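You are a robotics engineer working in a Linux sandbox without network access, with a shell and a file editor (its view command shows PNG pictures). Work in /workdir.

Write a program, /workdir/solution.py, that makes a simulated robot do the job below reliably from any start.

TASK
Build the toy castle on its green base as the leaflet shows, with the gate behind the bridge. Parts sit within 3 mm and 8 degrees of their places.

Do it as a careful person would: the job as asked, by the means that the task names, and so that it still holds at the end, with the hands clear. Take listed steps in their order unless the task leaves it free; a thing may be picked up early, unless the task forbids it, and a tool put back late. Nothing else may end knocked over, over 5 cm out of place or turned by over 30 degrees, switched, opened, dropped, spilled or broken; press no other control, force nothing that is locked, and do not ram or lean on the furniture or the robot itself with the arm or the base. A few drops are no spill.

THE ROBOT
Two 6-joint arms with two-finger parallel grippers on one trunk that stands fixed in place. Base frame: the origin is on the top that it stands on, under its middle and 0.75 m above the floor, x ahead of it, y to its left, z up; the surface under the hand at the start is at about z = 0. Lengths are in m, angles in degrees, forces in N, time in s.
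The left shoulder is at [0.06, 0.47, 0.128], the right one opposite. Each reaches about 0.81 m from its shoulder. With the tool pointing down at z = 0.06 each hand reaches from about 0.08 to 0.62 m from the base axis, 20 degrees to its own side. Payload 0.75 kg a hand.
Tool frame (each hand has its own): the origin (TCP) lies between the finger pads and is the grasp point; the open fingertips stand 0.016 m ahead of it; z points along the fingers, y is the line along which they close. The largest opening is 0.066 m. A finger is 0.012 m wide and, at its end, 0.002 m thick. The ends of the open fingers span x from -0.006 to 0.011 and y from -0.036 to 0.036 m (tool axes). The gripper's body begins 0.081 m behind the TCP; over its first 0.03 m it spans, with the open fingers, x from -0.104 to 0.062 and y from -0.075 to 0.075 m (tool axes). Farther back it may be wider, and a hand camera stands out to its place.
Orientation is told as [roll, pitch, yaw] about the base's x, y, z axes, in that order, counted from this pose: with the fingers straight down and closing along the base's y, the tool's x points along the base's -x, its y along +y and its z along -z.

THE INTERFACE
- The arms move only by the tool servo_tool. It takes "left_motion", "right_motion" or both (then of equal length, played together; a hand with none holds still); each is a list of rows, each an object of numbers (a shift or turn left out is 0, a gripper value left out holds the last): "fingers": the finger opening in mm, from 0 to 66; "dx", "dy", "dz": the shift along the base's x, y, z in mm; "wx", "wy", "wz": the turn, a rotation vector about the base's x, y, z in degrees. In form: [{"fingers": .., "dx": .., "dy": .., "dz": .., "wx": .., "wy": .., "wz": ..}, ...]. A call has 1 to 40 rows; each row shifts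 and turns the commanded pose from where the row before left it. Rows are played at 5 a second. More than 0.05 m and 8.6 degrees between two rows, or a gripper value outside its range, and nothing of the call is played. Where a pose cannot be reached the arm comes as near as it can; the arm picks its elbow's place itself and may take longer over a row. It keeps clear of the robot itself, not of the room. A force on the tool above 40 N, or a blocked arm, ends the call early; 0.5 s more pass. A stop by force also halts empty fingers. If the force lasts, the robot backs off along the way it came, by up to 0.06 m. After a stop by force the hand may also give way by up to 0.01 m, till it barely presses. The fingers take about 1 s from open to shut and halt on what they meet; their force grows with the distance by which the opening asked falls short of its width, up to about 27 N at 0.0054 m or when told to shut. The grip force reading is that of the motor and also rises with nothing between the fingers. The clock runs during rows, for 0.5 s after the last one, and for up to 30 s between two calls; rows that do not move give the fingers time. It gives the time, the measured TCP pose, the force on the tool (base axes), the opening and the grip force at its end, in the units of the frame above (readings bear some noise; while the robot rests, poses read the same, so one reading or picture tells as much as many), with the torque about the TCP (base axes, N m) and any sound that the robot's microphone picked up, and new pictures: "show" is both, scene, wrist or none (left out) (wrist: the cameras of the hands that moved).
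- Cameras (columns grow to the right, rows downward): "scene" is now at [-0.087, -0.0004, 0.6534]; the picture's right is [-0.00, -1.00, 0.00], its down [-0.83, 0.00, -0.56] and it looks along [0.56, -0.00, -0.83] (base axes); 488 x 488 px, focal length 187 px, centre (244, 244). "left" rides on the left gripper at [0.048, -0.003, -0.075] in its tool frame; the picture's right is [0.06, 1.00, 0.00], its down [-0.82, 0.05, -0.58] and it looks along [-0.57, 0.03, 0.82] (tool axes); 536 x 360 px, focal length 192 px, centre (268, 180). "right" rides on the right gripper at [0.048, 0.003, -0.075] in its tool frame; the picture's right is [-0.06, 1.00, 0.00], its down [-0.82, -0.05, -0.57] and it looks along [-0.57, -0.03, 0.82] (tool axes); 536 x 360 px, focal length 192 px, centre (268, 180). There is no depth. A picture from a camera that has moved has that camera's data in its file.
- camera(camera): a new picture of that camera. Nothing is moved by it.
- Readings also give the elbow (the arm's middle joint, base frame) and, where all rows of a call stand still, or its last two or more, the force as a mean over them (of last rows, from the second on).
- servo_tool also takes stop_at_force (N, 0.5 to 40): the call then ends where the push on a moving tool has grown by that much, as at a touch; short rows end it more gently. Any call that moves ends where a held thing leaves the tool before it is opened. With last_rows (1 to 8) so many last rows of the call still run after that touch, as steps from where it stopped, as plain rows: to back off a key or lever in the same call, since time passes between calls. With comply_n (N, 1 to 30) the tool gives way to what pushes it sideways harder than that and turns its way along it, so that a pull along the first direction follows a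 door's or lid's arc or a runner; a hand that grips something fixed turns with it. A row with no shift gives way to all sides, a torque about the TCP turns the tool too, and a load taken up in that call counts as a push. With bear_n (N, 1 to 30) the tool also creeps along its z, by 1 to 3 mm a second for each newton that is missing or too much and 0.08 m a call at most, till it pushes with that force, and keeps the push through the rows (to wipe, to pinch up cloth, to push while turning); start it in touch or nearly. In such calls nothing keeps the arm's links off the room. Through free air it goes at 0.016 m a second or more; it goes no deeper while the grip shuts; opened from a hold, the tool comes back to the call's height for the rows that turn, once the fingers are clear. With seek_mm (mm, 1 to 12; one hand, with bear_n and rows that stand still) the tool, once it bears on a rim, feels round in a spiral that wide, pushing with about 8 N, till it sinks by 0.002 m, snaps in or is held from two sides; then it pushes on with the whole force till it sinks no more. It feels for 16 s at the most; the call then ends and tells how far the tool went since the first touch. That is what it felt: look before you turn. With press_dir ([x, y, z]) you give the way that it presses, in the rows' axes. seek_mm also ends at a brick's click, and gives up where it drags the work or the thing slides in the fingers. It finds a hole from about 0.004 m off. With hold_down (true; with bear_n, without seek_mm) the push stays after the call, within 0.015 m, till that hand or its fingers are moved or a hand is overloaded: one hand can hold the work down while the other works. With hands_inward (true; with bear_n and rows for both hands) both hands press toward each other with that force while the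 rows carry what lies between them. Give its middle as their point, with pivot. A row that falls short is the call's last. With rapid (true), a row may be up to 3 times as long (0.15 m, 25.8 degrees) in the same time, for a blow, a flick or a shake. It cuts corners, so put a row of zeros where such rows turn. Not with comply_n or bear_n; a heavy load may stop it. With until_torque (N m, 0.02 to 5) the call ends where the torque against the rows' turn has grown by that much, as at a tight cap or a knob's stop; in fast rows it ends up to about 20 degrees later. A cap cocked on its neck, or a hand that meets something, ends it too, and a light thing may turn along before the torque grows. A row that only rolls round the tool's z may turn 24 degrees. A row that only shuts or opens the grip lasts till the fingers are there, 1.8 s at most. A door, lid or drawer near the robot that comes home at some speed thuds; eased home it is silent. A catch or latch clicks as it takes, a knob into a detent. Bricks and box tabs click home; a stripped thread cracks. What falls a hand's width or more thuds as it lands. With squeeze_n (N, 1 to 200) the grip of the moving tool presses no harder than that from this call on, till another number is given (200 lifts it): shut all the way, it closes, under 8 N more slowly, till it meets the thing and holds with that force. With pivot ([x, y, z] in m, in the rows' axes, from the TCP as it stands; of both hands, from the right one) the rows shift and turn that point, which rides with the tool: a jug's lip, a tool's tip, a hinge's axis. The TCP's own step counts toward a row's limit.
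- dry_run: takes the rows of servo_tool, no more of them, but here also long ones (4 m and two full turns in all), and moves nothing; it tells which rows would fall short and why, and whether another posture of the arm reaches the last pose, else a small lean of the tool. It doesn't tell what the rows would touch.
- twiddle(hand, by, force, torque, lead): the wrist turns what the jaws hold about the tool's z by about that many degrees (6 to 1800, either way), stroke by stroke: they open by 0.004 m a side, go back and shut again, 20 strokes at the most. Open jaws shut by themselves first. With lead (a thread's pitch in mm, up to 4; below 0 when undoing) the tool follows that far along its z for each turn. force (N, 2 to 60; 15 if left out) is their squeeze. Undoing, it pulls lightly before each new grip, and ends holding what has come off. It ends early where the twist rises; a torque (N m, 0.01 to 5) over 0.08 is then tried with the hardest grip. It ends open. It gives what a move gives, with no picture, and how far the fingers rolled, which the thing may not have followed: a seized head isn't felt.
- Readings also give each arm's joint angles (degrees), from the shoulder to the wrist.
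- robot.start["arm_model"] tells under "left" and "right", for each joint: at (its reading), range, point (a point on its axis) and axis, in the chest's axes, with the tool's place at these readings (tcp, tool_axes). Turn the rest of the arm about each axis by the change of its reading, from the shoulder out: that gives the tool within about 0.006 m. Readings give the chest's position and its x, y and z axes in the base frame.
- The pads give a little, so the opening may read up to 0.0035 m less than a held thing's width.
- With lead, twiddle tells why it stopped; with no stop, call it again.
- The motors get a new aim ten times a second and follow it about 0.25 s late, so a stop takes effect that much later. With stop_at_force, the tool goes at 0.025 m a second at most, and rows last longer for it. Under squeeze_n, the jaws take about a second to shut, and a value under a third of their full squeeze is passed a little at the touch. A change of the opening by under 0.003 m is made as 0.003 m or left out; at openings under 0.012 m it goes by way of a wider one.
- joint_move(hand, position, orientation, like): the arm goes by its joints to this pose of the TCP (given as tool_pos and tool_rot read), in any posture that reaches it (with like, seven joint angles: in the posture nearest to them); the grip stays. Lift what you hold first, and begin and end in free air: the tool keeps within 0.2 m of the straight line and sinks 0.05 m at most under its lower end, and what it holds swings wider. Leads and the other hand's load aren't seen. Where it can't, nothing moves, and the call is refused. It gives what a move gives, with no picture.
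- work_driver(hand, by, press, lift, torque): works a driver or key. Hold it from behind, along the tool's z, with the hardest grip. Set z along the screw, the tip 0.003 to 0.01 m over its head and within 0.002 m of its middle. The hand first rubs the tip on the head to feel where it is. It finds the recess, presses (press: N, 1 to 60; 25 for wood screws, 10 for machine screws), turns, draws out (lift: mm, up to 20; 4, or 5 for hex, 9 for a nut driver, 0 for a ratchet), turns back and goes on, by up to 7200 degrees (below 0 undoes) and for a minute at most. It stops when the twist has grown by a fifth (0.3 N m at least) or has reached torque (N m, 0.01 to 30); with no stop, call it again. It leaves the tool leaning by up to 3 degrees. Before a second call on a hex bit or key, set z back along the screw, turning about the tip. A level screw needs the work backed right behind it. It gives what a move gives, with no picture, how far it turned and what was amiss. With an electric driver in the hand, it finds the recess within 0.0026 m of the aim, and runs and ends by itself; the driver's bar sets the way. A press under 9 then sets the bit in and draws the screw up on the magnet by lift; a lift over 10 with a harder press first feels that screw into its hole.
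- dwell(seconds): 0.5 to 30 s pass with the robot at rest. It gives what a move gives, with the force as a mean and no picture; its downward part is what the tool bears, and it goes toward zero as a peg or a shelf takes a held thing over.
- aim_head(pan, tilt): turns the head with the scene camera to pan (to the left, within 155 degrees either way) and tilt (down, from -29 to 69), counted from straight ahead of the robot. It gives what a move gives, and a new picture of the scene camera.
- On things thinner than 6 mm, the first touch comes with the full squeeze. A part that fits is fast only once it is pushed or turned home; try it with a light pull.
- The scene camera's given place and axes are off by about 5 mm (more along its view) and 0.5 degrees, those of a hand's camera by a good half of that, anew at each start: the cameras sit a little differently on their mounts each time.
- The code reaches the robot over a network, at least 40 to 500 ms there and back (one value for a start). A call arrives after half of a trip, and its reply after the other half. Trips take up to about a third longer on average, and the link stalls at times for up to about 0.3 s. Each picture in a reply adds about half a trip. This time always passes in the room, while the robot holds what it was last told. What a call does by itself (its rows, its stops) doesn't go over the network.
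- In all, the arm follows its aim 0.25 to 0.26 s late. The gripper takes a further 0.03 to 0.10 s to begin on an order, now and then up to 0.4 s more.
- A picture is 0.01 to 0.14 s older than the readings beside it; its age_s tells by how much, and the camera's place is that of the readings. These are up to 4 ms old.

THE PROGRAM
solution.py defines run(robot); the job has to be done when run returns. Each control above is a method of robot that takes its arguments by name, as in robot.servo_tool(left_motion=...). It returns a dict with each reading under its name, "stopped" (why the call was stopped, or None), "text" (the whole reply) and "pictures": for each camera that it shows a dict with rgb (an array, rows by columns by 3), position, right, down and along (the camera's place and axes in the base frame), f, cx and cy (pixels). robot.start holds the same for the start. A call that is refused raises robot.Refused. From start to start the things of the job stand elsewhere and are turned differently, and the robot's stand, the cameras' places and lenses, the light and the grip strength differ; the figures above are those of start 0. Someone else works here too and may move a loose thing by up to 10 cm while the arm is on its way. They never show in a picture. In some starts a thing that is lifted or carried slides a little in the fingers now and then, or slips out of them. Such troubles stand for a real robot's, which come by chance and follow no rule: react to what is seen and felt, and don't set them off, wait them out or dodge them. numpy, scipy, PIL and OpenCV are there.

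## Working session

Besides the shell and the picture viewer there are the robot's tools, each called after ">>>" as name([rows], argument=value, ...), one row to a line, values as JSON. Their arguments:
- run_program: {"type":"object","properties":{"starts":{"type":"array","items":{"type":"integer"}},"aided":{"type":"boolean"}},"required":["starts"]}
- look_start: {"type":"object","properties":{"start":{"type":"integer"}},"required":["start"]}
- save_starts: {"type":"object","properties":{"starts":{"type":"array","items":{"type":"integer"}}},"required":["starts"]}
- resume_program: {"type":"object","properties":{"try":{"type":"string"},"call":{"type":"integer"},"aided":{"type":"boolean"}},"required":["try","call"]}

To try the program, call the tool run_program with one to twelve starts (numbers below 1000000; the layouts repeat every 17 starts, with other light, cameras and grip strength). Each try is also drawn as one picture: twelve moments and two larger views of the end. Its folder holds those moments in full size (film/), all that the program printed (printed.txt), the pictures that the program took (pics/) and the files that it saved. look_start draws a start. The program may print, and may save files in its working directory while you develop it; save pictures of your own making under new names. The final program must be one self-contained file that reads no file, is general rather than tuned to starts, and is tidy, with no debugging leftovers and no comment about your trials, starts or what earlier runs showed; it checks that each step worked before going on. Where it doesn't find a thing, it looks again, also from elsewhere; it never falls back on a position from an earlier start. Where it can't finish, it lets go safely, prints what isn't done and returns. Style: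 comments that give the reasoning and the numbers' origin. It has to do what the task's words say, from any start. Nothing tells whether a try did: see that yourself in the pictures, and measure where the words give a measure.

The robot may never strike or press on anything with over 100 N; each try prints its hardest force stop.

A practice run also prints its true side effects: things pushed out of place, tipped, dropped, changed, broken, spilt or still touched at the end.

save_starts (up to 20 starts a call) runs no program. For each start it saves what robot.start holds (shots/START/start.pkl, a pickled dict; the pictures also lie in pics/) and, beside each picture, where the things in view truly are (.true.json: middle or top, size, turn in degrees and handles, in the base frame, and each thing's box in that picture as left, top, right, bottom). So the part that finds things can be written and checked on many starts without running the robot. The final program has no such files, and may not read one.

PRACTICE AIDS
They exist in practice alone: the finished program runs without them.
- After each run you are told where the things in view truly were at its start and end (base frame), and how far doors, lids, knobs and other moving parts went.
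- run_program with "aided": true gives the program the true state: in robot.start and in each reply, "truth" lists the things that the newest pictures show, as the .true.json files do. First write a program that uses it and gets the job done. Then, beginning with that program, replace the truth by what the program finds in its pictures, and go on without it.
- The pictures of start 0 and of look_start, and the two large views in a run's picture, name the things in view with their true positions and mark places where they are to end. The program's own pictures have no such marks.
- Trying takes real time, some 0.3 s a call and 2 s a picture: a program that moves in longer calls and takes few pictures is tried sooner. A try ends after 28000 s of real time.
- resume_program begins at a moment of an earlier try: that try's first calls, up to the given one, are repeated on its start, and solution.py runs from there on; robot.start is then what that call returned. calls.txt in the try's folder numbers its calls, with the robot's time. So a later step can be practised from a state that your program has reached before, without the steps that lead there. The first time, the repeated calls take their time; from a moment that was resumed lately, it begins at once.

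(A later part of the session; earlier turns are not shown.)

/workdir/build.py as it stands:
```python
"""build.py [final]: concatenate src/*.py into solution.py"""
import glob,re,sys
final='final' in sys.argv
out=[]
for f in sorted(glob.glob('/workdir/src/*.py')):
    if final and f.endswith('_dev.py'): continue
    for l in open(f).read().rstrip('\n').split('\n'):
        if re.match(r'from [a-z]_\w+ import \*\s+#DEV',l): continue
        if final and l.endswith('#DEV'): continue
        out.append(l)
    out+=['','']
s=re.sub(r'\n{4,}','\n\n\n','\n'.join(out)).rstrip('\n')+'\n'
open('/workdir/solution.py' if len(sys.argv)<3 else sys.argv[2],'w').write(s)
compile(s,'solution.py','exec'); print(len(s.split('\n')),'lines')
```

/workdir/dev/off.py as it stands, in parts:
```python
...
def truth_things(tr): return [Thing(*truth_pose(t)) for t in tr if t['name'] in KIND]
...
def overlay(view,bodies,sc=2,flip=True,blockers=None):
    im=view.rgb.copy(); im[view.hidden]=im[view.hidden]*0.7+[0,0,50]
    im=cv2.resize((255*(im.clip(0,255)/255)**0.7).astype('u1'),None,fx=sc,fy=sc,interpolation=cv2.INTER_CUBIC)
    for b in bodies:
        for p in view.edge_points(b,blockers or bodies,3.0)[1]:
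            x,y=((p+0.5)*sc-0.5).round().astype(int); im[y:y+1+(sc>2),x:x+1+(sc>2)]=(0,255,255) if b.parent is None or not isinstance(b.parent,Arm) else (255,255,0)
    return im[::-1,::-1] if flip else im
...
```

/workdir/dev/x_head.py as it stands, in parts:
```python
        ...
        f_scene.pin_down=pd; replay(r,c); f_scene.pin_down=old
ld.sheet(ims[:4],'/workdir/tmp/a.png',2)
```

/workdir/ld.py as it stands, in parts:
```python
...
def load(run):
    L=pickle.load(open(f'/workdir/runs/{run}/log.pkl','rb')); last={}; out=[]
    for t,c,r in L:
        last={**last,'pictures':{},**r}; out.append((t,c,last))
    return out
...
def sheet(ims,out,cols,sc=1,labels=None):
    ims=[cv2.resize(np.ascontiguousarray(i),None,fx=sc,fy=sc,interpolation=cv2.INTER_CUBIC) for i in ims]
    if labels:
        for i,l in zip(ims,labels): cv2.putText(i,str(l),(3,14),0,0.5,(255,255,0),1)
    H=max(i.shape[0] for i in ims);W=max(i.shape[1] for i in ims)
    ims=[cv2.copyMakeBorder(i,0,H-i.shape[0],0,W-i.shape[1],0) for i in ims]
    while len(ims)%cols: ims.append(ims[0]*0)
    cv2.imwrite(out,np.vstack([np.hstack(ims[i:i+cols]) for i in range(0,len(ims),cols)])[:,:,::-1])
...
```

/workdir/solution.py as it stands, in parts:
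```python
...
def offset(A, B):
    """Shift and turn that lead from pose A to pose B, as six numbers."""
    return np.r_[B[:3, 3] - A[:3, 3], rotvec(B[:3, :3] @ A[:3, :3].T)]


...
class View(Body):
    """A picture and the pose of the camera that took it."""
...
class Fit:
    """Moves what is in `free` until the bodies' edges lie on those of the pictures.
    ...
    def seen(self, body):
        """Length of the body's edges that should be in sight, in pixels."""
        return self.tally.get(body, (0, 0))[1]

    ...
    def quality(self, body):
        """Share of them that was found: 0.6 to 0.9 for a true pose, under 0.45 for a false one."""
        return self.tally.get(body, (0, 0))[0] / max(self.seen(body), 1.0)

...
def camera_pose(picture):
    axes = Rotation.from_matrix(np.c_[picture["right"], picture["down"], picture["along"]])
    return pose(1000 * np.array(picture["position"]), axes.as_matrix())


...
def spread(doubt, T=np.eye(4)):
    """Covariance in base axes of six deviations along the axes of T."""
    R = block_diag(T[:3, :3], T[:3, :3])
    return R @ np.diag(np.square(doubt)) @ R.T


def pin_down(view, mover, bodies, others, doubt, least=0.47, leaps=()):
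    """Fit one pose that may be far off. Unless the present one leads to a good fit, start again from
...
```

```bash
cd /workdir && cat dev/rl.py; cat mont.py; cat dev/tr.sh; sed -n '/^class Body/,$p' src/c_vision.py
```

```text
"""run logs and offline replay"""
import sys; sys.path.insert(0,'/workdir/dev')
import pickle,cv2,glob,os,numpy as np,functools
def rundir(r): return glob.glob(f'/workdir/runs/{r}*' if isinstance(r,str) else f'/workdir/runs/{int(r):03d}_*')[0]
@functools.cache
def rlog(r): return pickle.load(open(rundir(r)+'/log.pkl','rb'))
@functools.cache
def picmap(r):
    fs=[f for f in sorted(glob.glob(rundir(r)+'/pics/*.png'),key=lambda f:int(os.path.basename(f).split('_')[0]))]
    ns=[n for n,(name,kw,rep) in enumerate(rlog(r)) if n and isinstance(rep,dict) and rep['pictures']]
    return dict(zip(ns[::-1],fs[::-1]))
@functools.cache
def first(r):
    if rlog(r)[0][2]['time_s']<=1: return 0
    return int(open(rundir(r)+'/calls.txt').read().strip().split('\n')[-1].split()[0])-len(rlog(r))+1
def rgb(r,n): return cv2.imread(picmap(r)[n-first(r)])[:,:,::-1].copy()
class Done(BaseException): pass
class Replay:
    """returns the logged replies from call n on"""
    class Refused(Exception): pass
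    def __init__(s,r,n=None,stop=10**9):
        s.r,s.L,s.k0=r,rlog(r),first(r); s.n=s.k0 if n is None else n; s.start=s.L[0][2]; s.stop=stop
    def __getattr__(s,name):
        def call(**kw):
            import off
            if s.n>=s.stop or s.n+1-s.k0>=len(s.L): raise Done('end')
            nm,k,rep=s.L[s.n+1-s.k0]
            if nm!=name: raise Done(f'diverged at {s.n+1}: {name} vs {nm}')
            s.n+=1; off.DEV['call']=s.n
            if isinstance(rep,str): raise s.Refused(rep)
            rep=dict(rep); rep['pictures']={c:{**p,'rgb':rgb(s.r,s.n)} for c,p in rep['pictures'].items()}
            if 'truth' in rep and name=='camera': off.DEV['truth']=[off.truth_pose(t) for t in rep['truth'] if t['name'] in off.KIND]
            return rep
        return call
def replay(r,stop,hook=None):
    """the job as it was after call `stop`; hook(scene,arm,view,fit) runs after each look"""
    import off
    snaps=[f for f in sorted(glob.glob(rundir(r)+'/snaps/*.pkl')) if int(f[-8:-4])<stop]
    old=off.Scene.look
    def look(self,arm,*a,**k):
        out=old(self,arm,*a,**k)
        if hook: hook(self,arm,*out)
        return out
    off.Scene.look=look
    drops={int(l.split()[0]) for l in open(rundir(r)+'/trace.txt') if 'TEST DROP' in l}; plain=off.Arm.play
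    def play(self,rows,**k):
        if off.DEV['call']+1 in drops:
            plain(self,rows[:1]); plain(self,rows[:1]); raise off.Trouble('test drop')
        plain(self,rows,**k)
    off.Arm.play=play
    try:
        if snaps:
            R=Replay(r,int(snaps[-1][-8:-4]),stop); job=off.restore(snaps[-1],R); job.build(False)
        else:
            R=Replay(r,None,stop); job=off.Job(R); job.build()
    except Done as e: print(e)
    except off.Trouble as e: print('Trouble',e)
    finally: off.Scene.look=old; off.Arm.play=plain
    return job
import pickle,numpy as np,cv2,sys
def rect(p,x0,x1,y0,y1,res,z=0.0):
    xs=np.arange(x1,x0,-res); ys=np.arange(y1,y0,-res)
    X,Y=np.meshgrid(xs,ys,indexing='ij')
    P=np.stack([X,Y,np.full_like(X,z)],-1)-p['position']
    d=P@p['along']; u=p['cx']+p['f']*(P@p['right'])/d-.5; v=p['cy']+p['f']*(P@p['down'])/d-.5
    return cv2.remap(p['rgb'],u.astype('f4'),v.astype('f4'),cv2.INTER_CUBIC)
ims=[]
for s in range(17):
    d=pickle.load(open(f'shots/{s}/start.pkl','rb'))
    im=rect(d['pictures']['scene'],0.0,1.05,-0.62,0.62,0.0017)
    cv2.putText(im,str(s),(5,25),0,0.9,(255,255,0),2)
    ims.append(im)
ims.append(ims[0]*0)
for k in range(3):
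    a=ims[6*k:6*k+6]
    cv2.imwrite(f'tmp/m{k}.png',np.vstack([np.hstack(a[:3]),np.hstack(a[3:])])[:,:,::-1])
#!/bin/bash
# short trace: tr.sh RUN
grep -E "MOVE|SLID|TROUBLE|DROP|FORGET|STUDY|ADOPT|recheck|closed|sits|barred|END|Error|found.*lean [1-9]" /workdir/runs/$1*/trace.txt | cut -c1-${2:-190}
class Body:
    """Something with a pose: a part, a hand or a camera. It moves along with its parent."""

    def __init__(self, T, shape=None, parent=None):
        self.T, self.shape, self.parent = T, shape, parent
        self.bounded = self.box = None

    def line(self):
        return [self] + (self.parent.line() if self.parent else [])

    def middle(self):
        return carry(self.T, self.shape.middle) if self.shape else self.T[:3, 3]

    def meets(self, eye, rays):
        to = self.middle() - eye
        if not len(rays) or to @ to - max((unit(rays) @ to).max(), 0) ** 2 > self.shape.radius ** 2:
            return np.ones(len(rays))
        return self.shape.meets(carry(inverse(self.T), eye), rays @ self.T[:3, :3])

    def bounds(self):
        if self.bounded is not self.T:
            corners = carry(self.T, self.shape.corners)
            self.bounded, self.box = self.T, (corners.min(0), corners.max(0))
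        return self.box

    def lowest(self):
        return self.bounds()[0][2]

    def gap(self, other):
        """Clearance to another body, as far as it is under 25 mm."""
        gap = 25.0
        low = np.maximum(self.bounds()[0], other.bounds()[0]) - gap
        high = np.minimum(self.bounds()[1], other.bounds()[1]) + gap
        if (low + gap < high).all():
            for a, b in ((self, other), (other, self)):
                points = carry(a.T, a.shape.skin)
                points = points[((points > low) & (points < high)).all(1)]
                gap = b.shape.distance(carry(inverse(b.T), points)).min(initial=gap)
        return gap

    def overlaps(self, other):
        """Whether they cannot both be there. A peg may reach into this one, for that may be hollow."""
        skin, inside = (other.shape.distance(carry(inverse(other.T) @ self.T, points))
                        for points in (self.shape.skin, self.shape.inside[:100]))
        return skin.min() < -3 or (inside < 0).mean() > 0.25


class Thing(Body):
    """Its parent is the base once it is built in, and the arm while it is held."""

    def __init__(self, kind, T):
        super().__init__(T, SHAPES[kind])
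        self.kind, self.votes = kind, np.zeros(FACINGS.get(kind, 1))


class View(Body):
    """A picture and the pose of the camera that took it."""

    def __init__(self, picture, T, parent=None):
        super().__init__(T, None, parent)
        self.rgb = picture["rgb"].astype(np.float32)
        self.f = picture["f"]
        self.centre = np.array([picture["cx"], picture["cy"]]) - 0.5  # pixel middles are whole
        self.hidden = np.zeros(self.rgb.shape[:2], bool)
        self.smooth = cv2.GaussianBlur(self.rgb, (0, 0), 0.6)
        self.slopes = [cv2.Scharr(self.smooth, -1, *order) / 32 for order in ((1, 0), (0, 1))]
        # Slope of an edge that is just clearly there: the grain plus 2 % of the brightness.
        self.faint = 2.0 + 0.02 * cv2.blur(self.rgb.mean(2), (5, 5))
        self.maps = {}

    def pixels(self, local):
        """Pixels of points given in the camera's axes."""
        return self.centre + self.f * local[..., :2] / np.maximum(local[..., 2:], 1.0)

    def index(self, pixels):
        """Row and column of each pixel, and whether it is in the picture and not hidden."""
        height, width = self.hidden.shape
        column = np.clip(pixels[..., 0] + 0.5, 0, width - 1).astype(int)
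        row = np.clip(pixels[..., 1] + 0.5, 0, height - 1).astype(int)
        inside = (column > 2) & (column < width - 3) & (row > 2) & (row < height - 3)
        return row, column, inside & ~self.hidden[row, column]

    def locate(self, points):
        return self.index(self.pixels(carry(inverse(self.T), points)))

    def share(self, body):
        """How much of the body is in the picture."""
        return self.locate(carry(body.T, body.shape.skin))[2].mean()

    def cover(self, bodies, margin):
        """The pixels that these bodies cover, and `margin` more round them."""
        cover = np.zeros(self.hidden.shape, np.uint8)
        for body in bodies:
            for solid in body.shape.solids:
                local = carry(inverse(self.T) @ body.T, solid.corners)
                front, back = local[local[:, 2] >= 5], local[local[:, 2] < 5]
                cut = [a + (b - a) * (a[2] - 5) / (a[2] - b[2]) for a in front for b in back]
                if len(front):
                    outline = self.pixels(np.vstack([front, *cut])).round().astype(np.int32)
                    cv2.fillConvexPoly(cover, cv2.convexHull(outline), 1)
        return cv2.dilate(cover, np.ones((2 * margin + 1,) * 2, np.uint8)) > 0

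    def edge_points(self, body, blockers, spacing=3.0):
        """The points on the body's edges that this camera sees, about `spacing` pixels apart: their
        numbers in the shape, their pixels, the edges' normals and the length that each stands for."""
        shape = body.shape
        to_camera = inverse(self.T) @ body.T
        sight = shape.points - inverse(to_camera)[:3, 3]
        left, right = (np.einsum("ij,ij->i", sight, side) < 0 for side in (shape.left, shape.right))
        local = carry(to_camera, shape.points)
        pixels = self.pixels(local)
        facing = np.where(shape.soft, left ^ right, left | right)
        ids = np.flatnonzero(facing & self.index(pixels)[2] & (local[:, 2] > 15))
        along = self.pixels(local[ids] + shape.steps[ids] @ to_camera[:3, :3].T) - pixels[ids]
        length = np.linalg.norm(along, axis=1)
        thin = np.diff(np.cumsum(length) // spacing, prepend=-1) > 0
        ids, along, length = ids[thin], along[thin], np.maximum(length[thin], spacing)
        rays = carry(body.T, shape.points[ids] + 0.15 * shape.out[ids]) - self.T[:3, 3]
        seen = np.ones(len(ids), bool)
        for blocker in blockers if len(ids) else ():
            seen[seen] = blocker.meets(self.T[:3, 3], rays[seen]) == 1
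        return ids[seen], pixels[ids[seen]], unit(along[seen, ::-1] * [-1, 1]), length[seen]

    def edges_near(self, pixels, normals, reach):
        """For each point the four clearest edges along its normal: distances and clearness (0..1)."""
        step = max(0.5, reach / 10)
        ts = np.arange(-reach - step, reach + 1.5 * step, step)
        line = pixels[:, None] + ts[:, None] * normals[:, None]
        across = along = 0
        for aside in (-1.5, 0, 1.5):
            at = (line + aside * (normals[:, ::-1] * [-1, 1])[:, None]).astype(np.float32)
            gx, gy = (cv2.remap(s, at, None, cv2.INTER_CUBIC) / 3 for s in self.slopes)
            across = across + gx * normals[:, :1, None] + gy * normals[:, 1:, None]
            along = along + gy * normals[:, :1, None] - gx * normals[:, 1:, None]
        across, along = np.linalg.norm(across, axis=2), np.linalg.norm(along, axis=2)
        before, here, after = across[:, :-2], across[:, 1:-1], across[:, 2:]
        row, column, usable = self.index(line[:, 1:-1])
        peak = (here > before) & (here >= after) & (here > 2 * along[:, 1:-1]) & usable
        place = ts[1:-1] + step * (after - before) / np.maximum(4 * here - 2 * before - 2 * after, 1e-6)
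        # A sharpened picture has a halo beside each edge: a peak next to a far higher one is not real.
        crest = cv2.dilate(across, np.ones((1, 2 * round(2.5 / step) + 1), np.uint8))[:, 1:-1]
        clear = here ** 2 / (here ** 2 + self.faint[row, column] ** 2)
        clear *= peak * np.minimum(1, 2 * here / (crest + 1e-6)) ** 2
        best = np.argsort(-clear, axis=1)[:, :4]
        return np.take_along_axis(place * peak, best, 1), np.take_along_axis(clear, best, 1)

    def edge_map(self, spread):
        """For eight directions, how near each pixel is to a clear edge of that direction (0..1)."""
        if spread not in self.maps:
            gx, gy = self.slopes
            xx, yy, xy = (cv2.blur((a * b).sum(2), (3, 3)) for a, b in ((gx, gx), (gy, gy), (gx, gy)))
            power = np.hypot(xx - yy, 2 * xy)
            angle = np.arctan2(2 * xy, xx - yy)
            clear = power / (power + 4 * self.faint ** 2) * ~self.hidden
            layers = [clear * np.maximum(np.cos(angle - k * np.pi / 4), 0) ** 2 for k in range(8)]
            layers = [cv2.dilate(layer.astype(np.float32), np.ones((spread, spread), np.uint8)) for layer in layers]
            layers = [cv2.GaussianBlur(layer, (0, 0), 0.3 * spread) for layer in layers]
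            self.maps[spread] = np.array(layers, np.float16)
        return self.maps[spread]

    def edge_values(self, local, normals, spread):
        """How well each edge point (camera axes) lies on an edge, and where it is in the picture."""
        layer = np.rint(np.arctan2(normals[..., 1], normals[..., 0]) * 8 / np.pi).astype(int) % 8
        row, column, usable = self.index(self.pixels(local))
        return self.edge_map(spread)[layer, row, column].astype(np.float32), row, column, usable

    def tint_map(self, kind):
        """How well each pixel's colour suits this kind of thing (0..1)."""
        if "tints" not in self.maps:
            log = np.log(self.smooth + 4)
            tints = np.dstack([log.mean(2), log[..., 0] - log[..., 1], log[..., 1] - log[..., 2]])
            # The table is the brighter half of what is nearly colourless in the working area.
            row, column, usable = self.locate(grid(np.arange(40, 500, 10), span(540, 10), [0]))
            table = tints[row[usable], column[usable]]
            table = table[np.abs(table[:, 1:] - [0.04, 0.1]).max(1) < 0.18]
            if len(table) < 20:
                table = tints.reshape(-1, 3)
            self.maps["tints"] = tints - np.median(table[table[:, 0] >= np.median(table[:, 0])], 0) + [0.05, 0, 0]
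        if kind not in self.maps:
            middle, spread = TINTS[kind]
            misfit = (((self.maps["tints"] - middle) / spread) ** 2).sum(2) / 2.5
            self.maps[kind] = (1 / (1 + misfit ** 2)).astype(np.float16)
        return self.maps[kind]


class Match:
    """The bodies' edge points in one view, each with the picture's edges near it."""

    def __init__(self, view, bodies, blockers, reach):
        self.view, self.bodies = view, bodies
        found = [view.edge_points(body, blockers) for body in bodies]
        self.owner = np.concatenate([np.full(len(f[0]), k) for k, f in enumerate(found)])
        self.ids, self.pixels, self.normals, self.length = map(np.concatenate, zip(*found))
        self.places, self.clear = np.zeros((2, 0, 4))
        self.trust = np.ones(len(self.ids))
        if not len(self.ids):
            return
        self.places, self.clear = view.edges_near(self.pixels, self.normals, reach)
        # Edges that run side by side (the two rims of a chamfer) melt into one in the picture.
        # Trust those less, and leave an edge in the picture to the model's edge nearest to it.
        a, b = cKDTree(self.pixels).query_pairs(5.0, output_type="ndarray").T
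        a, b = np.r_[a, b], np.r_[b, a]
        gap = ((self.pixels[b] - self.pixels[a]) * self.normals[a]).sum(1)
        beside = (np.abs((self.normals[a] * self.normals[b]).sum(1)) > 0.9) & (np.abs(gap) > 0.4)
        room = np.full((2, len(self.ids)), 9.0)
        np.minimum.at(room, ((gap[beside] > 0).astype(int), a[beside]), np.abs(gap[beside]))
        self.trust = np.clip(room.min(0) / 4, 0.3, 1) ** 2
        if reach <= 2.5:
            self.clear *= (self.places > -room[0, :, None] / 2 - 0.2) & (self.places < room[1, :, None] / 2 + 0.2)

    def misses(self, tolerance):
        """At the present poses: the points, how far each is from its best edge, the belief in that
        pairing, and how the miss grows as the point moves."""
        points = np.vstack([carry(body.T, body.shape.points[self.ids[self.owner == k]])
                            for k, body in enumerate(self.bodies)])
        local = carry(inverse(self.view.T), points)
        moved = ((self.view.pixels(local) - self.pixels) * self.normals).sum(1)
        miss = moved[:, None] - self.places
        belief = self.clear / (1 + (miss / tolerance) ** 2) ** 2
        best = belief.argmax(1)[:, None]
        miss, belief = (np.take_along_axis(x, best, 1)[:, 0] for x in (miss, belief))
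        slope = np.c_[self.normals, -(self.normals * local[:, :2]).sum(1) / local[:, 2]]
        return points, miss, belief, slope * self.view.f / local[:, 2:] @ self.view.T[:3, :3].T


class Fit:
    """Moves what is in `free` until the bodies' edges lie on those of the pictures.

    `free` maps a body, a hand or a view to the doubt in its pose against its parent: a covariance
    or six deviations (three shifts, three turns, base axes). `others` only hide things or ride
    along. Each stage looks for edges within a narrower reach (pixels)."""

    def __init__(self, views, bodies, free, others=(), reaches=(6, 3.5, 2, 2)):
        blockers = list(dict.fromkeys([*bodies, *others]))
        self.movers = list(free)
        self.riders = {link for body in [*views, *blockers] for link in body.line()}
        self.prior = block_diag(*(np.linalg.inv(doubt) if np.ndim(doubt) == 2 else np.diag(np.power(doubt, -2.0))
                                  for doubt in free.values()))
        self.gone = np.zeros(len(self.prior))
        for reach in reaches:
            self.matches = [Match(view, bodies, blockers, reach) for view in views]
            for _ in range(4):
                self.improve(max(0.7, reach * 0.4))
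        self.tally = {body: np.zeros(2) for body in bodies}
        for match in self.matches:
            weight = match.length * match.trust
            good = weight * np.minimum(1, 1.5 * match.misses(1.2)[2])
            for k, body in enumerate(bodies):
                self.tally[body] += good[match.owner == k].sum(), weight[match.owner == k].sum()

    def rows(self, match, points, slope):
        """How each miss grows with each mover's six numbers."""
        J = np.zeros((len(points), len(self.prior)))
        for k, mover in enumerate(self.movers):
            carried = np.array([mover in body.line() for body in match.bodies], float)
            sign = carried[match.owner] - (mover in match.view.line())
            lever = np.radians(np.cross(points - mover.middle(), slope))
            J[:, 6 * k:6 * k + 6] = sign[:, None] * np.c_[slope, lever]
        return J

    def improve(self, tolerance):
        self.information, pull = self.prior, self.prior @ self.gone
        for match in self.matches:
            points, miss, belief, slope = match.misses(tolerance)
            # Errors are alike along an edge: 20 pixels of it count as one reading, good to 0.25.
            weight = belief * match.trust * match.length / 20 / 0.25 ** 2
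            J = self.rows(match, points, slope)
            self.information = self.information + J.T @ (J * weight[:, None])
            pull = pull + J.T @ (weight * miss)
        step = -np.linalg.solve(self.information, pull)
        self.gone += step
        motions = {m: nudge(s, m.middle()) for m, s in zip(self.movers, step.reshape(-1, 6))}
        for rider in self.riders:
            for link in rider.line():
                if link in motions:
                    rider.T = motions[link] @ rider.T

    def doubt(self, mover):
        k = 6 * self.movers.index(mover)
        return np.linalg.inv(self.information)[k:k + 6, k:k + 6]

    def seen(self, body):
        """Length of the body's edges that should be in sight, in pixels."""
        return self.tally.get(body, (0, 0))[1]

    def shows(self, thing):
        """Whether that is enough to judge by. The flag is small, but nothing else is as red."""
        return self.seen(thing) > (35 if thing.kind == "flag" else 70)

    def quality(self, body):
        """Share of them that was found: 0.6 to 0.9 for a true pose, under 0.45 for a false one."""
        return self.tally.get(body, (0, 0))[0] / max(self.seen(body), 1.0)

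    def evidence(self, body):
        return (self.quality(body) - 0.45) * self.seen(body)


def peaks(options, scores, apart, count):
    """Numbers of the best options, no two of them nearer than `apart`."""
    chosen, scores = [], np.array(scores, float)
    while len(chosen) < count and scores.max(initial=-np.inf) > -np.inf:
        chosen.append(scores.argmax())
        scores[np.linalg.norm(options - options[chosen[-1]], axis=1) < apart] = -np.inf
    return chosen


def likely_steps(view, bodies, blockers, steps, pivot, spread=5, count=3):
    """Of many motions of the bodies (six numbers each, base axes, about the pivot), the few that
    lay their edges best on the picture's."""
    found = [(body, *view.edge_points(body, blockers, 5.0)) for body in bodies]
    points = np.vstack([carry(body.T, body.shape.points[ids]) for body, ids, *_ in found])
    if len(points) < 10:
        return []
    some = np.unique(np.linspace(0, len(points) - 1, 160).astype(int))
    points, normals = points[some], np.vstack([f[3] for f in found])[some]
    turns = view.T[:3, :3].T @ Rotation.from_rotvec(steps[:, 3:], degrees=True).as_matrix()
    shifts = carry(inverse(view.T), pivot + steps[:, :3])
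    local = np.float32(points - pivot) @ np.float32(turns.transpose(0, 2, 1)) + np.float32(shifts[:, None])
    values, _, _, usable = view.edge_values(local, normals, spread)
    where = view.pixels(local[:, ::20]).reshape(len(steps), -1)
    apart = 1.2 * spread * np.sqrt(where.shape[1] / 2)
    return [nudge(steps[k], pivot) for k in peaks(where, np.where(usable, values, 0.25).mean(1), apart, count)]
```

```bash
cd /workdir && cat > dev/sheet.py <<'E'
"""sheet.py RUN names...: contact sheet of a run's pictures -> tmp/a.png"""
import sys,glob,cv2,numpy as np
d=glob.glob(f'/workdir/runs/{sys.argv[1]}*')[0]; ims=[]
for n in sys.argv[2:]:
    f=glob.glob(f'{d}/pics/{int(n):03d}_*.png')[0]; im=cv2.imread(f)
    if im.shape[0]!=360: im=cv2.resize(im[60:388],(536,360))
    cv2.putText(im,f.split('/')[-1][:-4],(5,20),0,0.6,(0,255,255),2); ims.append(im)
while len(ims)%3: ims.append(ims[0]*0)
cv2.imwrite('/workdir/tmp/a.png',np.vstack([np.hstack(ims[k:k+3]) for k in range(0,len(ims),3)]))
E
python dev/sheet.py 033_start105 533 572 597 640 682 727 730 732 811 813 815 821
```

```text
(no output)
```

View /workdir/tmp/a.png

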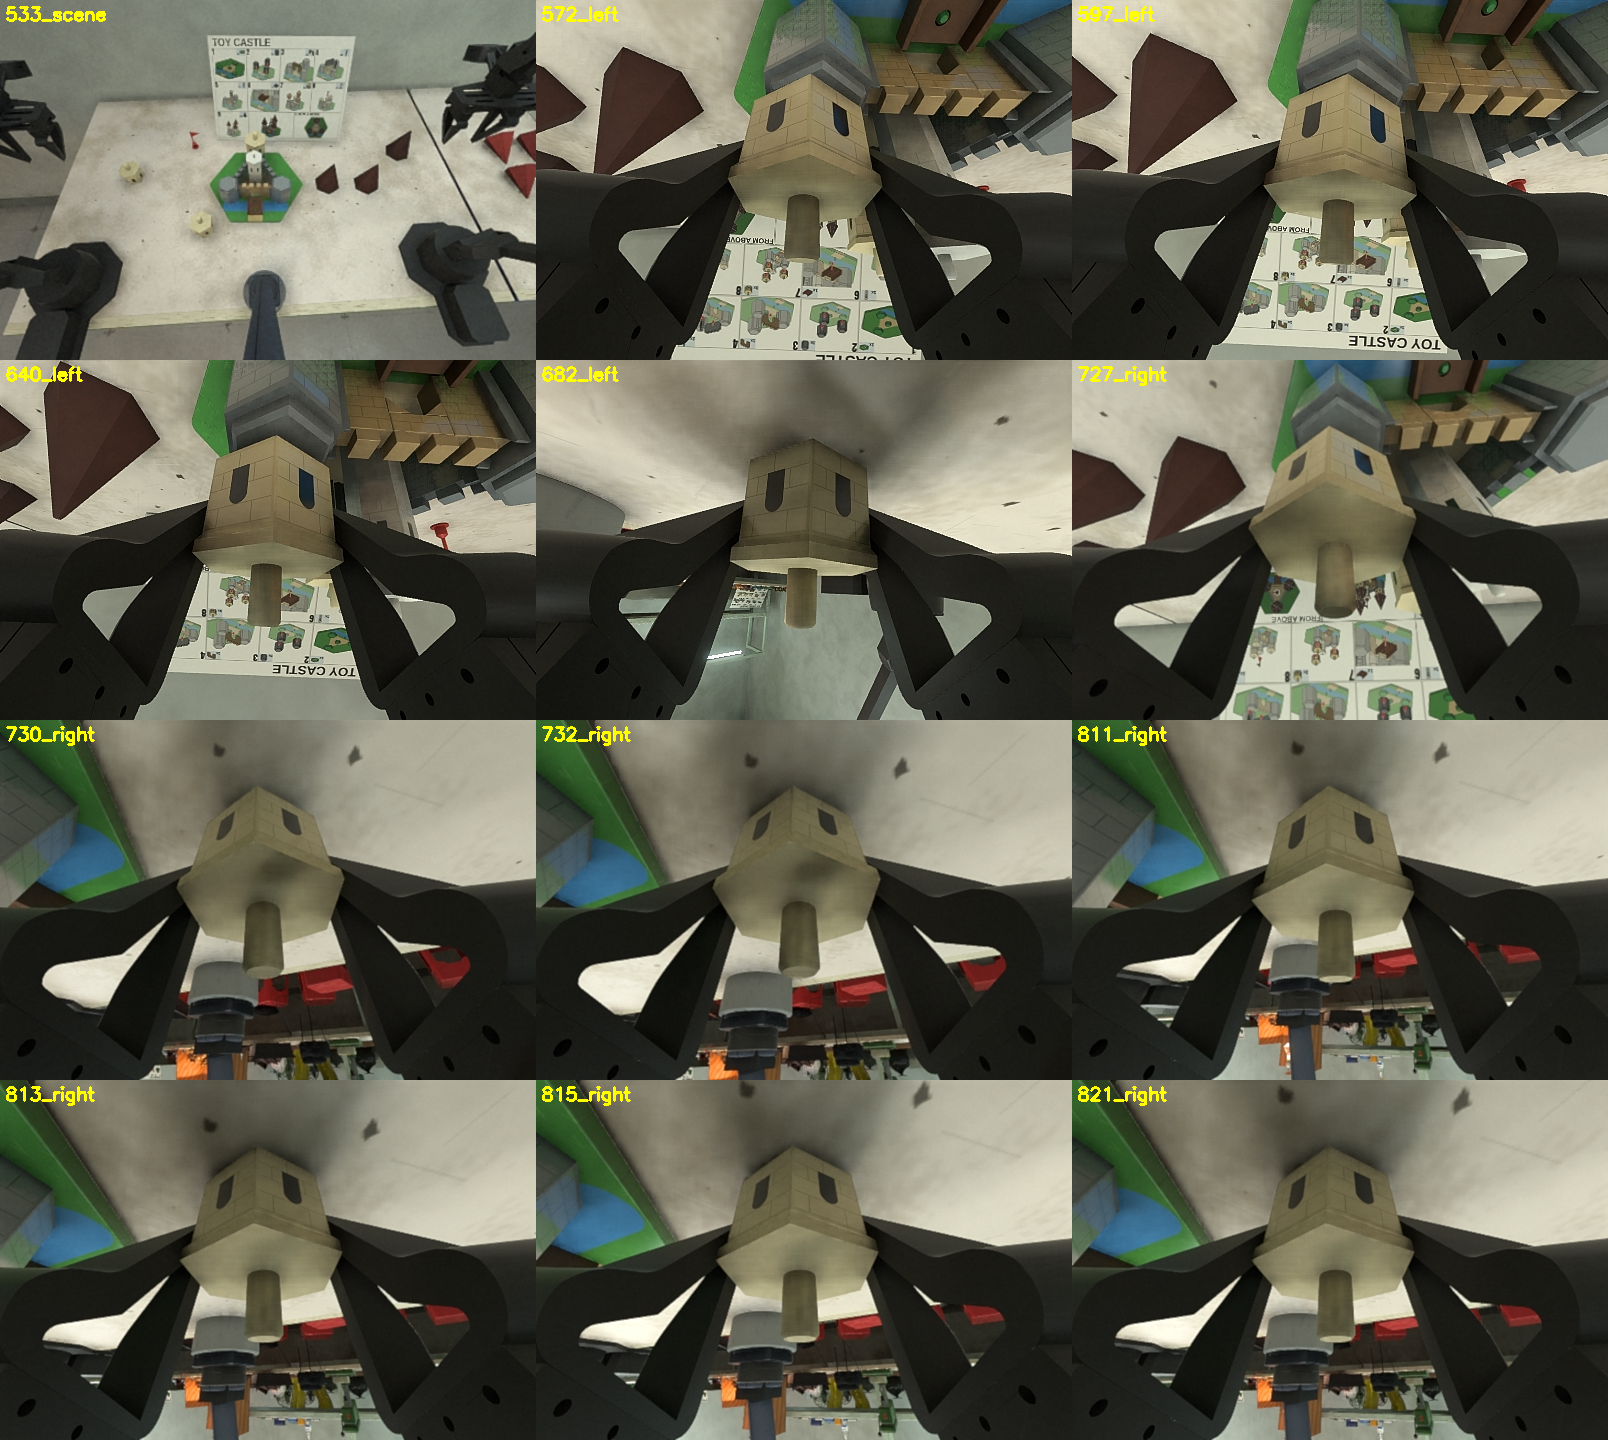

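```bash
cd /workdir && cat runs/033_start105/pics/572_left.json; echo; cat dev/off.py; cat dev/v3.py; sed -n '/^def twins/,/^def /p;/^def settled/,/^def /p;/^def face/,/^def /p' src/*.py; grep -n "def versus" -A14 src/*.py; grep -n "def trace" -B6 -A12 src/*.py
```

```text
{"position": [0.2039, -0.0643, 0.1608], "right": [0.0459, 0.9978, -0.0483], "down": [0.5221, 0.0174, 0.8527], "along": [0.8516, -0.0643, -0.5202], "f": 191.7, "cx": 268.0, "cy": 180.0, "age_s": 0.02}
"""offline helpers"""
import sys,os,glob,json,pickle,time
sys.path[:0]=['/workdir/src','/workdir']
os.environ.setdefault('TRACE','1')
import importlib
for m in sorted(glob.glob('/workdir/src/*.py')): last=importlib.import_module(os.path.basename(m)[:-3])
globals().update({k:v for k,v in vars(last).items() if not k.startswith('__')})
import ld

def truth_pose(t):
    k=KIND[t['name']]; c=np.array(t['centre'])*1000; y=t['yaw']
    off={'tower':(3.5,1.5,0),'flag':(9.5,0,0)}.get(k,(0,0,0)); p=c-turn(0,0,y)@off; p[2]=t['foot_top_z'][0]*1000
    return k,pose(p,yaw=y+{'base':90,'tower':30,'turret':90,'keep':90,'bridge':90}.get(k,0))
def start_truth(s):
    tr={}
    for f in glob.glob(f'/workdir/shots/{s%17}/pics/*.true.json'):
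        t=json.load(open(f)); t=t if isinstance(t,list) else t['things']
        for x in t: tr[(x['name'],tuple(x['centre'][:2]))]=x
    return list(tr.values())
def truth_things(tr): return [Thing(*truth_pose(t)) for t in tr if t['name'] in KIND]
def start_of(s): return pickle.load(open(f'/workdir/shots/{s}/start.pkl','rb'))
def overlay(view,bodies,sc=2,flip=True,blockers=None):
    im=view.rgb.copy(); im[view.hidden]=im[view.hidden]*0.7+[0,0,50]
    im=cv2.resize((255*(im.clip(0,255)/255)**0.7).astype('u1'),None,fx=sc,fy=sc,interpolation=cv2.INTER_CUBIC)
    for b in bodies:
        for p in view.edge_points(b,blockers or bodies,3.0)[1]:
            x,y=((p+0.5)*sc-0.5).round().astype(int); im[y:y+1+(sc>2),x:x+1+(sc>2)]=(0,255,255) if b.parent is None or not isinstance(b.parent,Arm) else (255,255,0)
    return im[::-1,::-1] if flip else im
def wrapd(a,m): return (a+m/2)%m-m/2
"""zoomed overlays of a kind at some calls: v3.py RUN kind half call call ..."""
from off import *
from rl import *
r=sys.argv[1]; kind=sys.argv[2]; h=int(sys.argv[3]); calls=list(map(int,sys.argv[4:])); ims=[]
os.environ['TRACE']='0'
def hook(S,arm,view,q):
    if DEV['call'] in calls and DEV['call'] not in seen:
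        seen.add(DEV['call'])
        part=min((p for p in S.parts if p.kind==kind),key=lambda p:norm(p.middle()-view.T[:3,3]))
        l=carry(inverse(view.T),part.middle()); u,v=view.pixels(l); hh=int(h*view.f/l[2]); u,v=int(u),int(v)
        raw=np.pad(view.rgb,((300,300),(300,300),(0,0)))[v+300-hh:v+300+hh,u+300-hh:u+300+hh]
        im=cv2.resize((255*(raw/255)**0.7).astype('u1'),(450,450),interpolation=cv2.INTER_CUBIC); sc=450/(2*hh)
        ids,px,nn,ln=view.edge_points(part,[part,*S.obstacles(arm)],1.0)
        for p in px: cv2.circle(im,(int((p[0]-u+hh+0.5)*sc),int((p[1]-v+hh+0.5)*sc)),1,(0,255,0),-1)
        im=im[::-1,::-1].copy(); cv2.putText(im,f"{DEV['call']} {q.get(part,0):.2f} {versus(part)}",(5,20),0,0.55,(0,0,255),2); ims.append(im)
seen=set()
for c in calls:
    if c not in seen: replay(r,c,hook)
ld.sheet(ims,'/workdir/tmp/a.png',3)
def twins(kind):
    return [pose(yaw=yaw) for yaw in range(0, 360, REPEAT[kind])]


def upright(kind):
def settled(kind, T, floor=0.0):
    """Where a part comes to rest that is left at T: it tips onto the nearest of its sides."""
    rest = max(rests(kind), key=lambda rest: rest[2, :3] @ T[2, :3])
    corners = carry(T, SHAPES[kind].corners)
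    T = nudge(np.r_[0, 0, 0, righting(T[:3, :3] @ rest[2, :3])], corners[corners[:, 2].argmin()]) @ T
    return shifted(T, (floor - Body(T, SHAPES[kind]).lowest()) * UP)


def is_resting(thing):
def face(thing, views, others, doubt, reaches=(2.5, 2)):
    """Little tells which way round a tower, the base or the flag is, so each picture has a vote."""
    start, tries, rolls = thing.T, [], is_resting(thing) and not is_standing(thing)
    for k in range(len(thing.votes)):
        thing.T = start @ pose(yaw=360 * k / len(thing.votes))
        if rolls:  # a tower lies higher on its ribs than on its side
            thing.T = shifted(thing.T, -thing.lowest() * UP)
        thing.votes[k] += Fit(views, [thing], {thing: doubt}, others, reaches).evidence(thing)
        tries.append(thing.T)
    best = thing.votes.argmax()
    thing.T, thing.votes = tries[best], np.roll(thing.votes, -best)


def tint_of(thing, view, others):
src/a_geom.py:219:def versus(thing):  #DEV
src/a_geom.py-220-    ts = [T for k, T in DEV["truth"] if k == thing.kind]  #DEV
src/a_geom.py-221-    if not ts: return ""  #DEV
src/a_geom.py-222-    T = min(ts, key=lambda T: norm(T[:3, 3] - thing.T[:3, 3]))  #DEV
src/a_geom.py-223-    m = {"gate": 180, "battlement": 180, "bridge": 180, "keep": 60, "turret": 60, "roof": 60}.get(thing.kind, 360)  #DEV
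src/a_geom.py-224-    return "(%.1f %.1f %.1f | %.1f)" % (*(thing.T[:3, 3] - T[:3, 3]), (yaw_of(thing.T) - yaw_of(T) + m / 2) % m - m / 2)  #DEV
src/a_geom.py-210-
src/a_geom.py-211-def polyline(points, normal):
src/a_geom.py-212-    return [(a, b, normal) for a, b in zip(points[:-1], points[1:])]
src/a_geom.py-213-import os, time, pickle  #DEV
src/a_geom.py-214-np.set_printoptions(precision=2, suppress=True, linewidth=170)  #DEV
src/a_geom.py-215-DEV = {"call": 0, "time": 0.0, "truth": [], "snapshot": lambda job: None}  #DEV
src/a_geom.py:216:def trace(*words, level=1):  #DEV
src/a_geom.py-217-    if os.environ.get("TRACE") is None: print(f"{DEV['call']:4d} {DEV['time']:6.1f}", *words, file=open("trace.txt", "a")) if level < 3 else None  #DEV
src/a_geom.py-218-    elif level <= int(os.environ["TRACE"]): print(f"{DEV['call']:4d}", *words)  #DEV
src/a_geom.py-219-def versus(thing):  #DEV
src/a_geom.py-220-    ts = [T for k, T in DEV["truth"] if k == thing.kind]  #DEV
src/a_geom.py-221-    if not ts: return ""  #DEV
src/a_geom.py-222-    T = min(ts, key=lambda T: norm(T[:3, 3] - thing.T[:3, 3]))  #DEV
src/a_geom.py-223-    m = {"gate": 180, "battlement": 180, "bridge": 180, "keep": 60, "turret": 60, "roof": 60}.get(thing.kind, 360)  #DEV
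src/a_geom.py-224-    return "(%.1f %.1f %.1f | %.1f)" % (*(thing.T[:3, 3] - T[:3, 3]), (yaw_of(thing.T) - yaw_of(T) + m / 2) % m - m / 2)  #DEV
```

```bash
cd /workdir && python dev/sheet.py 033_start105 494 496 498 500 505 508 510 512 515 519 537 543
```

```text
(no output)
```

View /workdir/tmp/a.png

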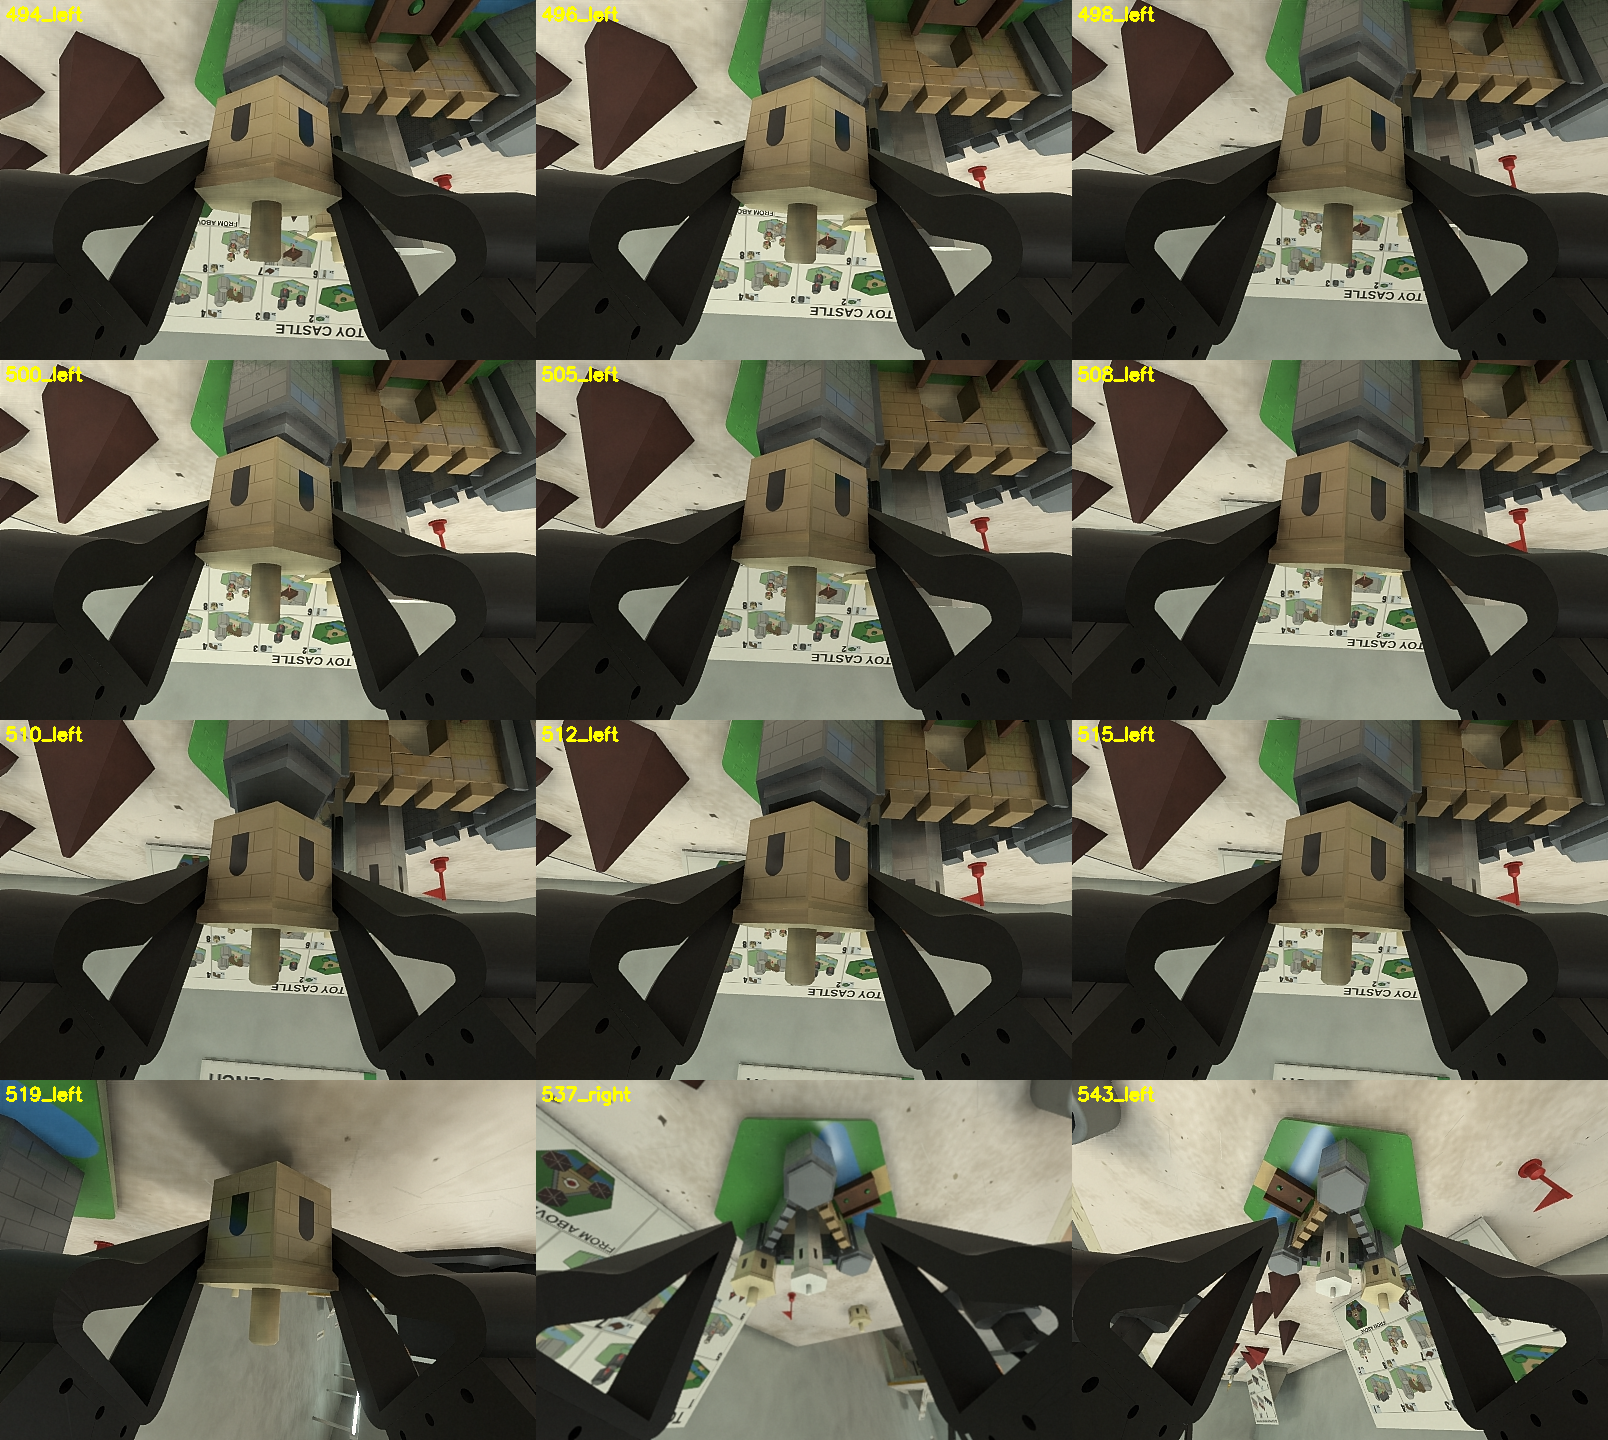

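```bash
cd /workdir && cp solution.py old/final_033.py && python build.py && cat > dev/y1.py <<'E'
"""offline: true castle against the pictures of run 033_start105"""
from off import *
import cv2
d='/workdir/runs/033_start105/pics/'
def pic(n,side=''):
    f=glob.glob(d+f'{n:03d}_{side}*.png')[0]; p=json.load(open(f[:-4]+'.json')); p['rgb']=cv2.imread(f)[:,:,::-1].copy(); return p
end=[('castle base',.321,.009,0,-93.5),('grey tower',.402,.004,12,146),('grey tower',.284,.081,12,-94),('grey tower',.277,-.059,12,25),('beige gate',.279,.011,12,-93),('grey battlement',.34,-.029,12,-152),('grey battlement',.344,.045,12,-33),('white keep',.321,.009,12,-153),('brown bridge',.242,.014,12,-93),('cream turret',.405,.003,73.8,146),('brown roof',.315,-.212,0,-60),('brown roof',.307,-.332,0,-64)]
def things(): return truth_things([dict(name=n,centre=[x,y,0],yaw=a,foot_top_z=[z/1000]) for n,x,y,z,a in end])
ims=[]
for n in map(int,sys.argv[1:]):
    p=pic(n); T=things(); v=View(p,camera_pose(p))
    v.hidden[140:]=True; v.hidden[75:,200:335]=True
    q=pin_down(v,v,T,T,spread((8,8,8,2,2,2)),0.3)
    f=Fit([v],T,{v:(5,5,5,2,2,2),T[3]:(.4,.4,.05,.05,.05,1)},T)
    print(n,round(q,2),[(t.kind[:4],round(f.quality(t),2),round(f.seen(t))) for t in T if f.seen(t)>30],offset(things()[3].T,T[3].T))
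    v.hidden[:]=False
    ims.append(overlay(v,T,2,True))
ld.sheet(ims,'/workdir/tmp/a.png',2)
E
python dev/y1.py 471 478 494 727
```

```text
2355 lines
471 0.79 [('base', np.float64(0.71), 154), ('towe', np.float64(0.85), 592), ('towe', np.float64(0.79), 341), ('gate', np.float64(0.65), 647), ('keep', np.float64(0.91), 66), ('brid', np.float64(0.94), 405), ('roof', np.float64(0.89), 399), ('roof', np.float64(0.55), 177)] [-0.54 -0.39 -0.02 -0.   -0.03 -0.67]
478 0.79 [('base', np.float64(0.71), 150), ('towe', np.float64(0.82), 644), ('towe', np.float64(0.84), 489), ('gate', np.float64(0.65), 638), ('keep', np.float64(0.93), 90), ('brid', np.float64(0.94), 369), ('roof', np.float64(0.89), 457), ('roof', np.float64(0.56), 183)] [-0.64 -0.37 -0.02  0.01 -0.03 -0.89]
494 0.78 [('base', np.float64(0.54), 169), ('towe', np.float64(0.84), 545), ('towe', np.float64(0.94), 514), ('gate', np.float64(0.69), 753), ('keep', np.float64(0.93), 105), ('brid', np.float64(0.89), 336), ('roof', np.float64(0.88), 494), ('roof', np.float64(0.57), 139)] [-0.61 -0.24 -0.03  0.   -0.04 -0.95]
727 0.71 [('base', np.float64(0.73), 158), ('towe', np.float64(0.8), 819), ('towe', np.float64(0.75), 510), ('gate', np.float64(0.7), 646), ('batt', np.float64(0.57), 93), ('keep', np.float64(0.81), 195), ('brid', np.float64(0.88), 245), ('roof', np.float64(0.87), 276), ('roof', np.float64(0.69), 139)] [-0.6  -0.37 -0.01  0.01 -0.01 -0.55]
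```

>>> run_program(starts=[105], aided=true)

```text
start 105: the program ran to its end; ended at 934 s after 634 calls; force stops 0; side effects: none; picture: runs/034_start105/film.png
truly, at the start (base frame, m): castle base middle [0.321, 0.009, 0.013], turned -93.0 degrees; grey tower middle [0.12, 0.095, 0.035], turned -56.0 degrees; cream turret middle [0.244, 0.23, 0.035], turned -64.0 degrees; brown roof middle [0.315, -0.212, 0.05], turned -60.0 degrees; grey tower middle [0.138, 0.308, 0.035], turned 34.0 degrees; cream turret middle [0.337, 0.263, 0.035], turned -89.0 degrees; brown roof middle [0.307, -0.332, 0.05], turned -64.0 degrees; grey tower middle [0.25, 0.373, 0.035], turned 127.0 degrees; cream turret middle [0.378, 0.391, 0.035], turned -103.0 degrees; brown roof middle [0.427, -0.467, 0.05], turned -76.0 degrees; beige gate middle [0.144, -0.104, 0.029], turned -66.0 degrees; grey battlement middle [0.146, -0.233, 0.029], turned -96.0 degrees; grey battlement middle [0.2, -0.432, 0.029], turned -67.0 degrees; white keep middle [0.427, 0.209, 0.07], turned -85.0 degrees; red flag middle [0.496, 0.203, 0.035], turned -77.0 degrees; brown bridge middle [0.429, -0.197, 0.009], turned -92.0 degrees
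truly, at the end (base frame, m): castle base middle [0.321, 0.009, 0.013], turned -94.0 degrees; grey tower middle [0.401, 0.004, 0.047], turned 146.0 degrees; cream turret middle [0.405, 0.004, 0.109], turned 146.0 degrees; brown roof middle [0.405, 0.004, 0.169], turned -124.0 degrees; grey tower middle [0.284, 0.082, 0.047], turned -93.0 degrees; cream turret middle [0.273, -0.062, 0.109], turned -154.0 degrees; brown roof middle [0.281, 0.085, 0.169], turned -124.0 degrees; grey tower middle [0.276, -0.058, 0.047], turned 27.0 degrees; cream turret middle [0.282, 0.085, 0.109], turned 87.0 degrees; brown roof middle [0.273, -0.062, 0.169], turned -124.0 degrees; beige gate middle [0.279, 0.012, 0.041], turned -93.0 degrees; grey battlement middle [0.339, -0.028, 0.041], turned -153.0 degrees; grey battlement middle [0.344, 0.045, 0.041], turned -33.0 degrees; white keep middle [0.321, 0.008, 0.082], turned -153.0 degrees; red flag middle [0.321, 0.0, 0.175], turned -92.0 degrees; brown bridge middle [0.24, 0.014, 0.021], turned -93.0 degrees
Trouble: the tower is not where it was.
The castle is built.
```

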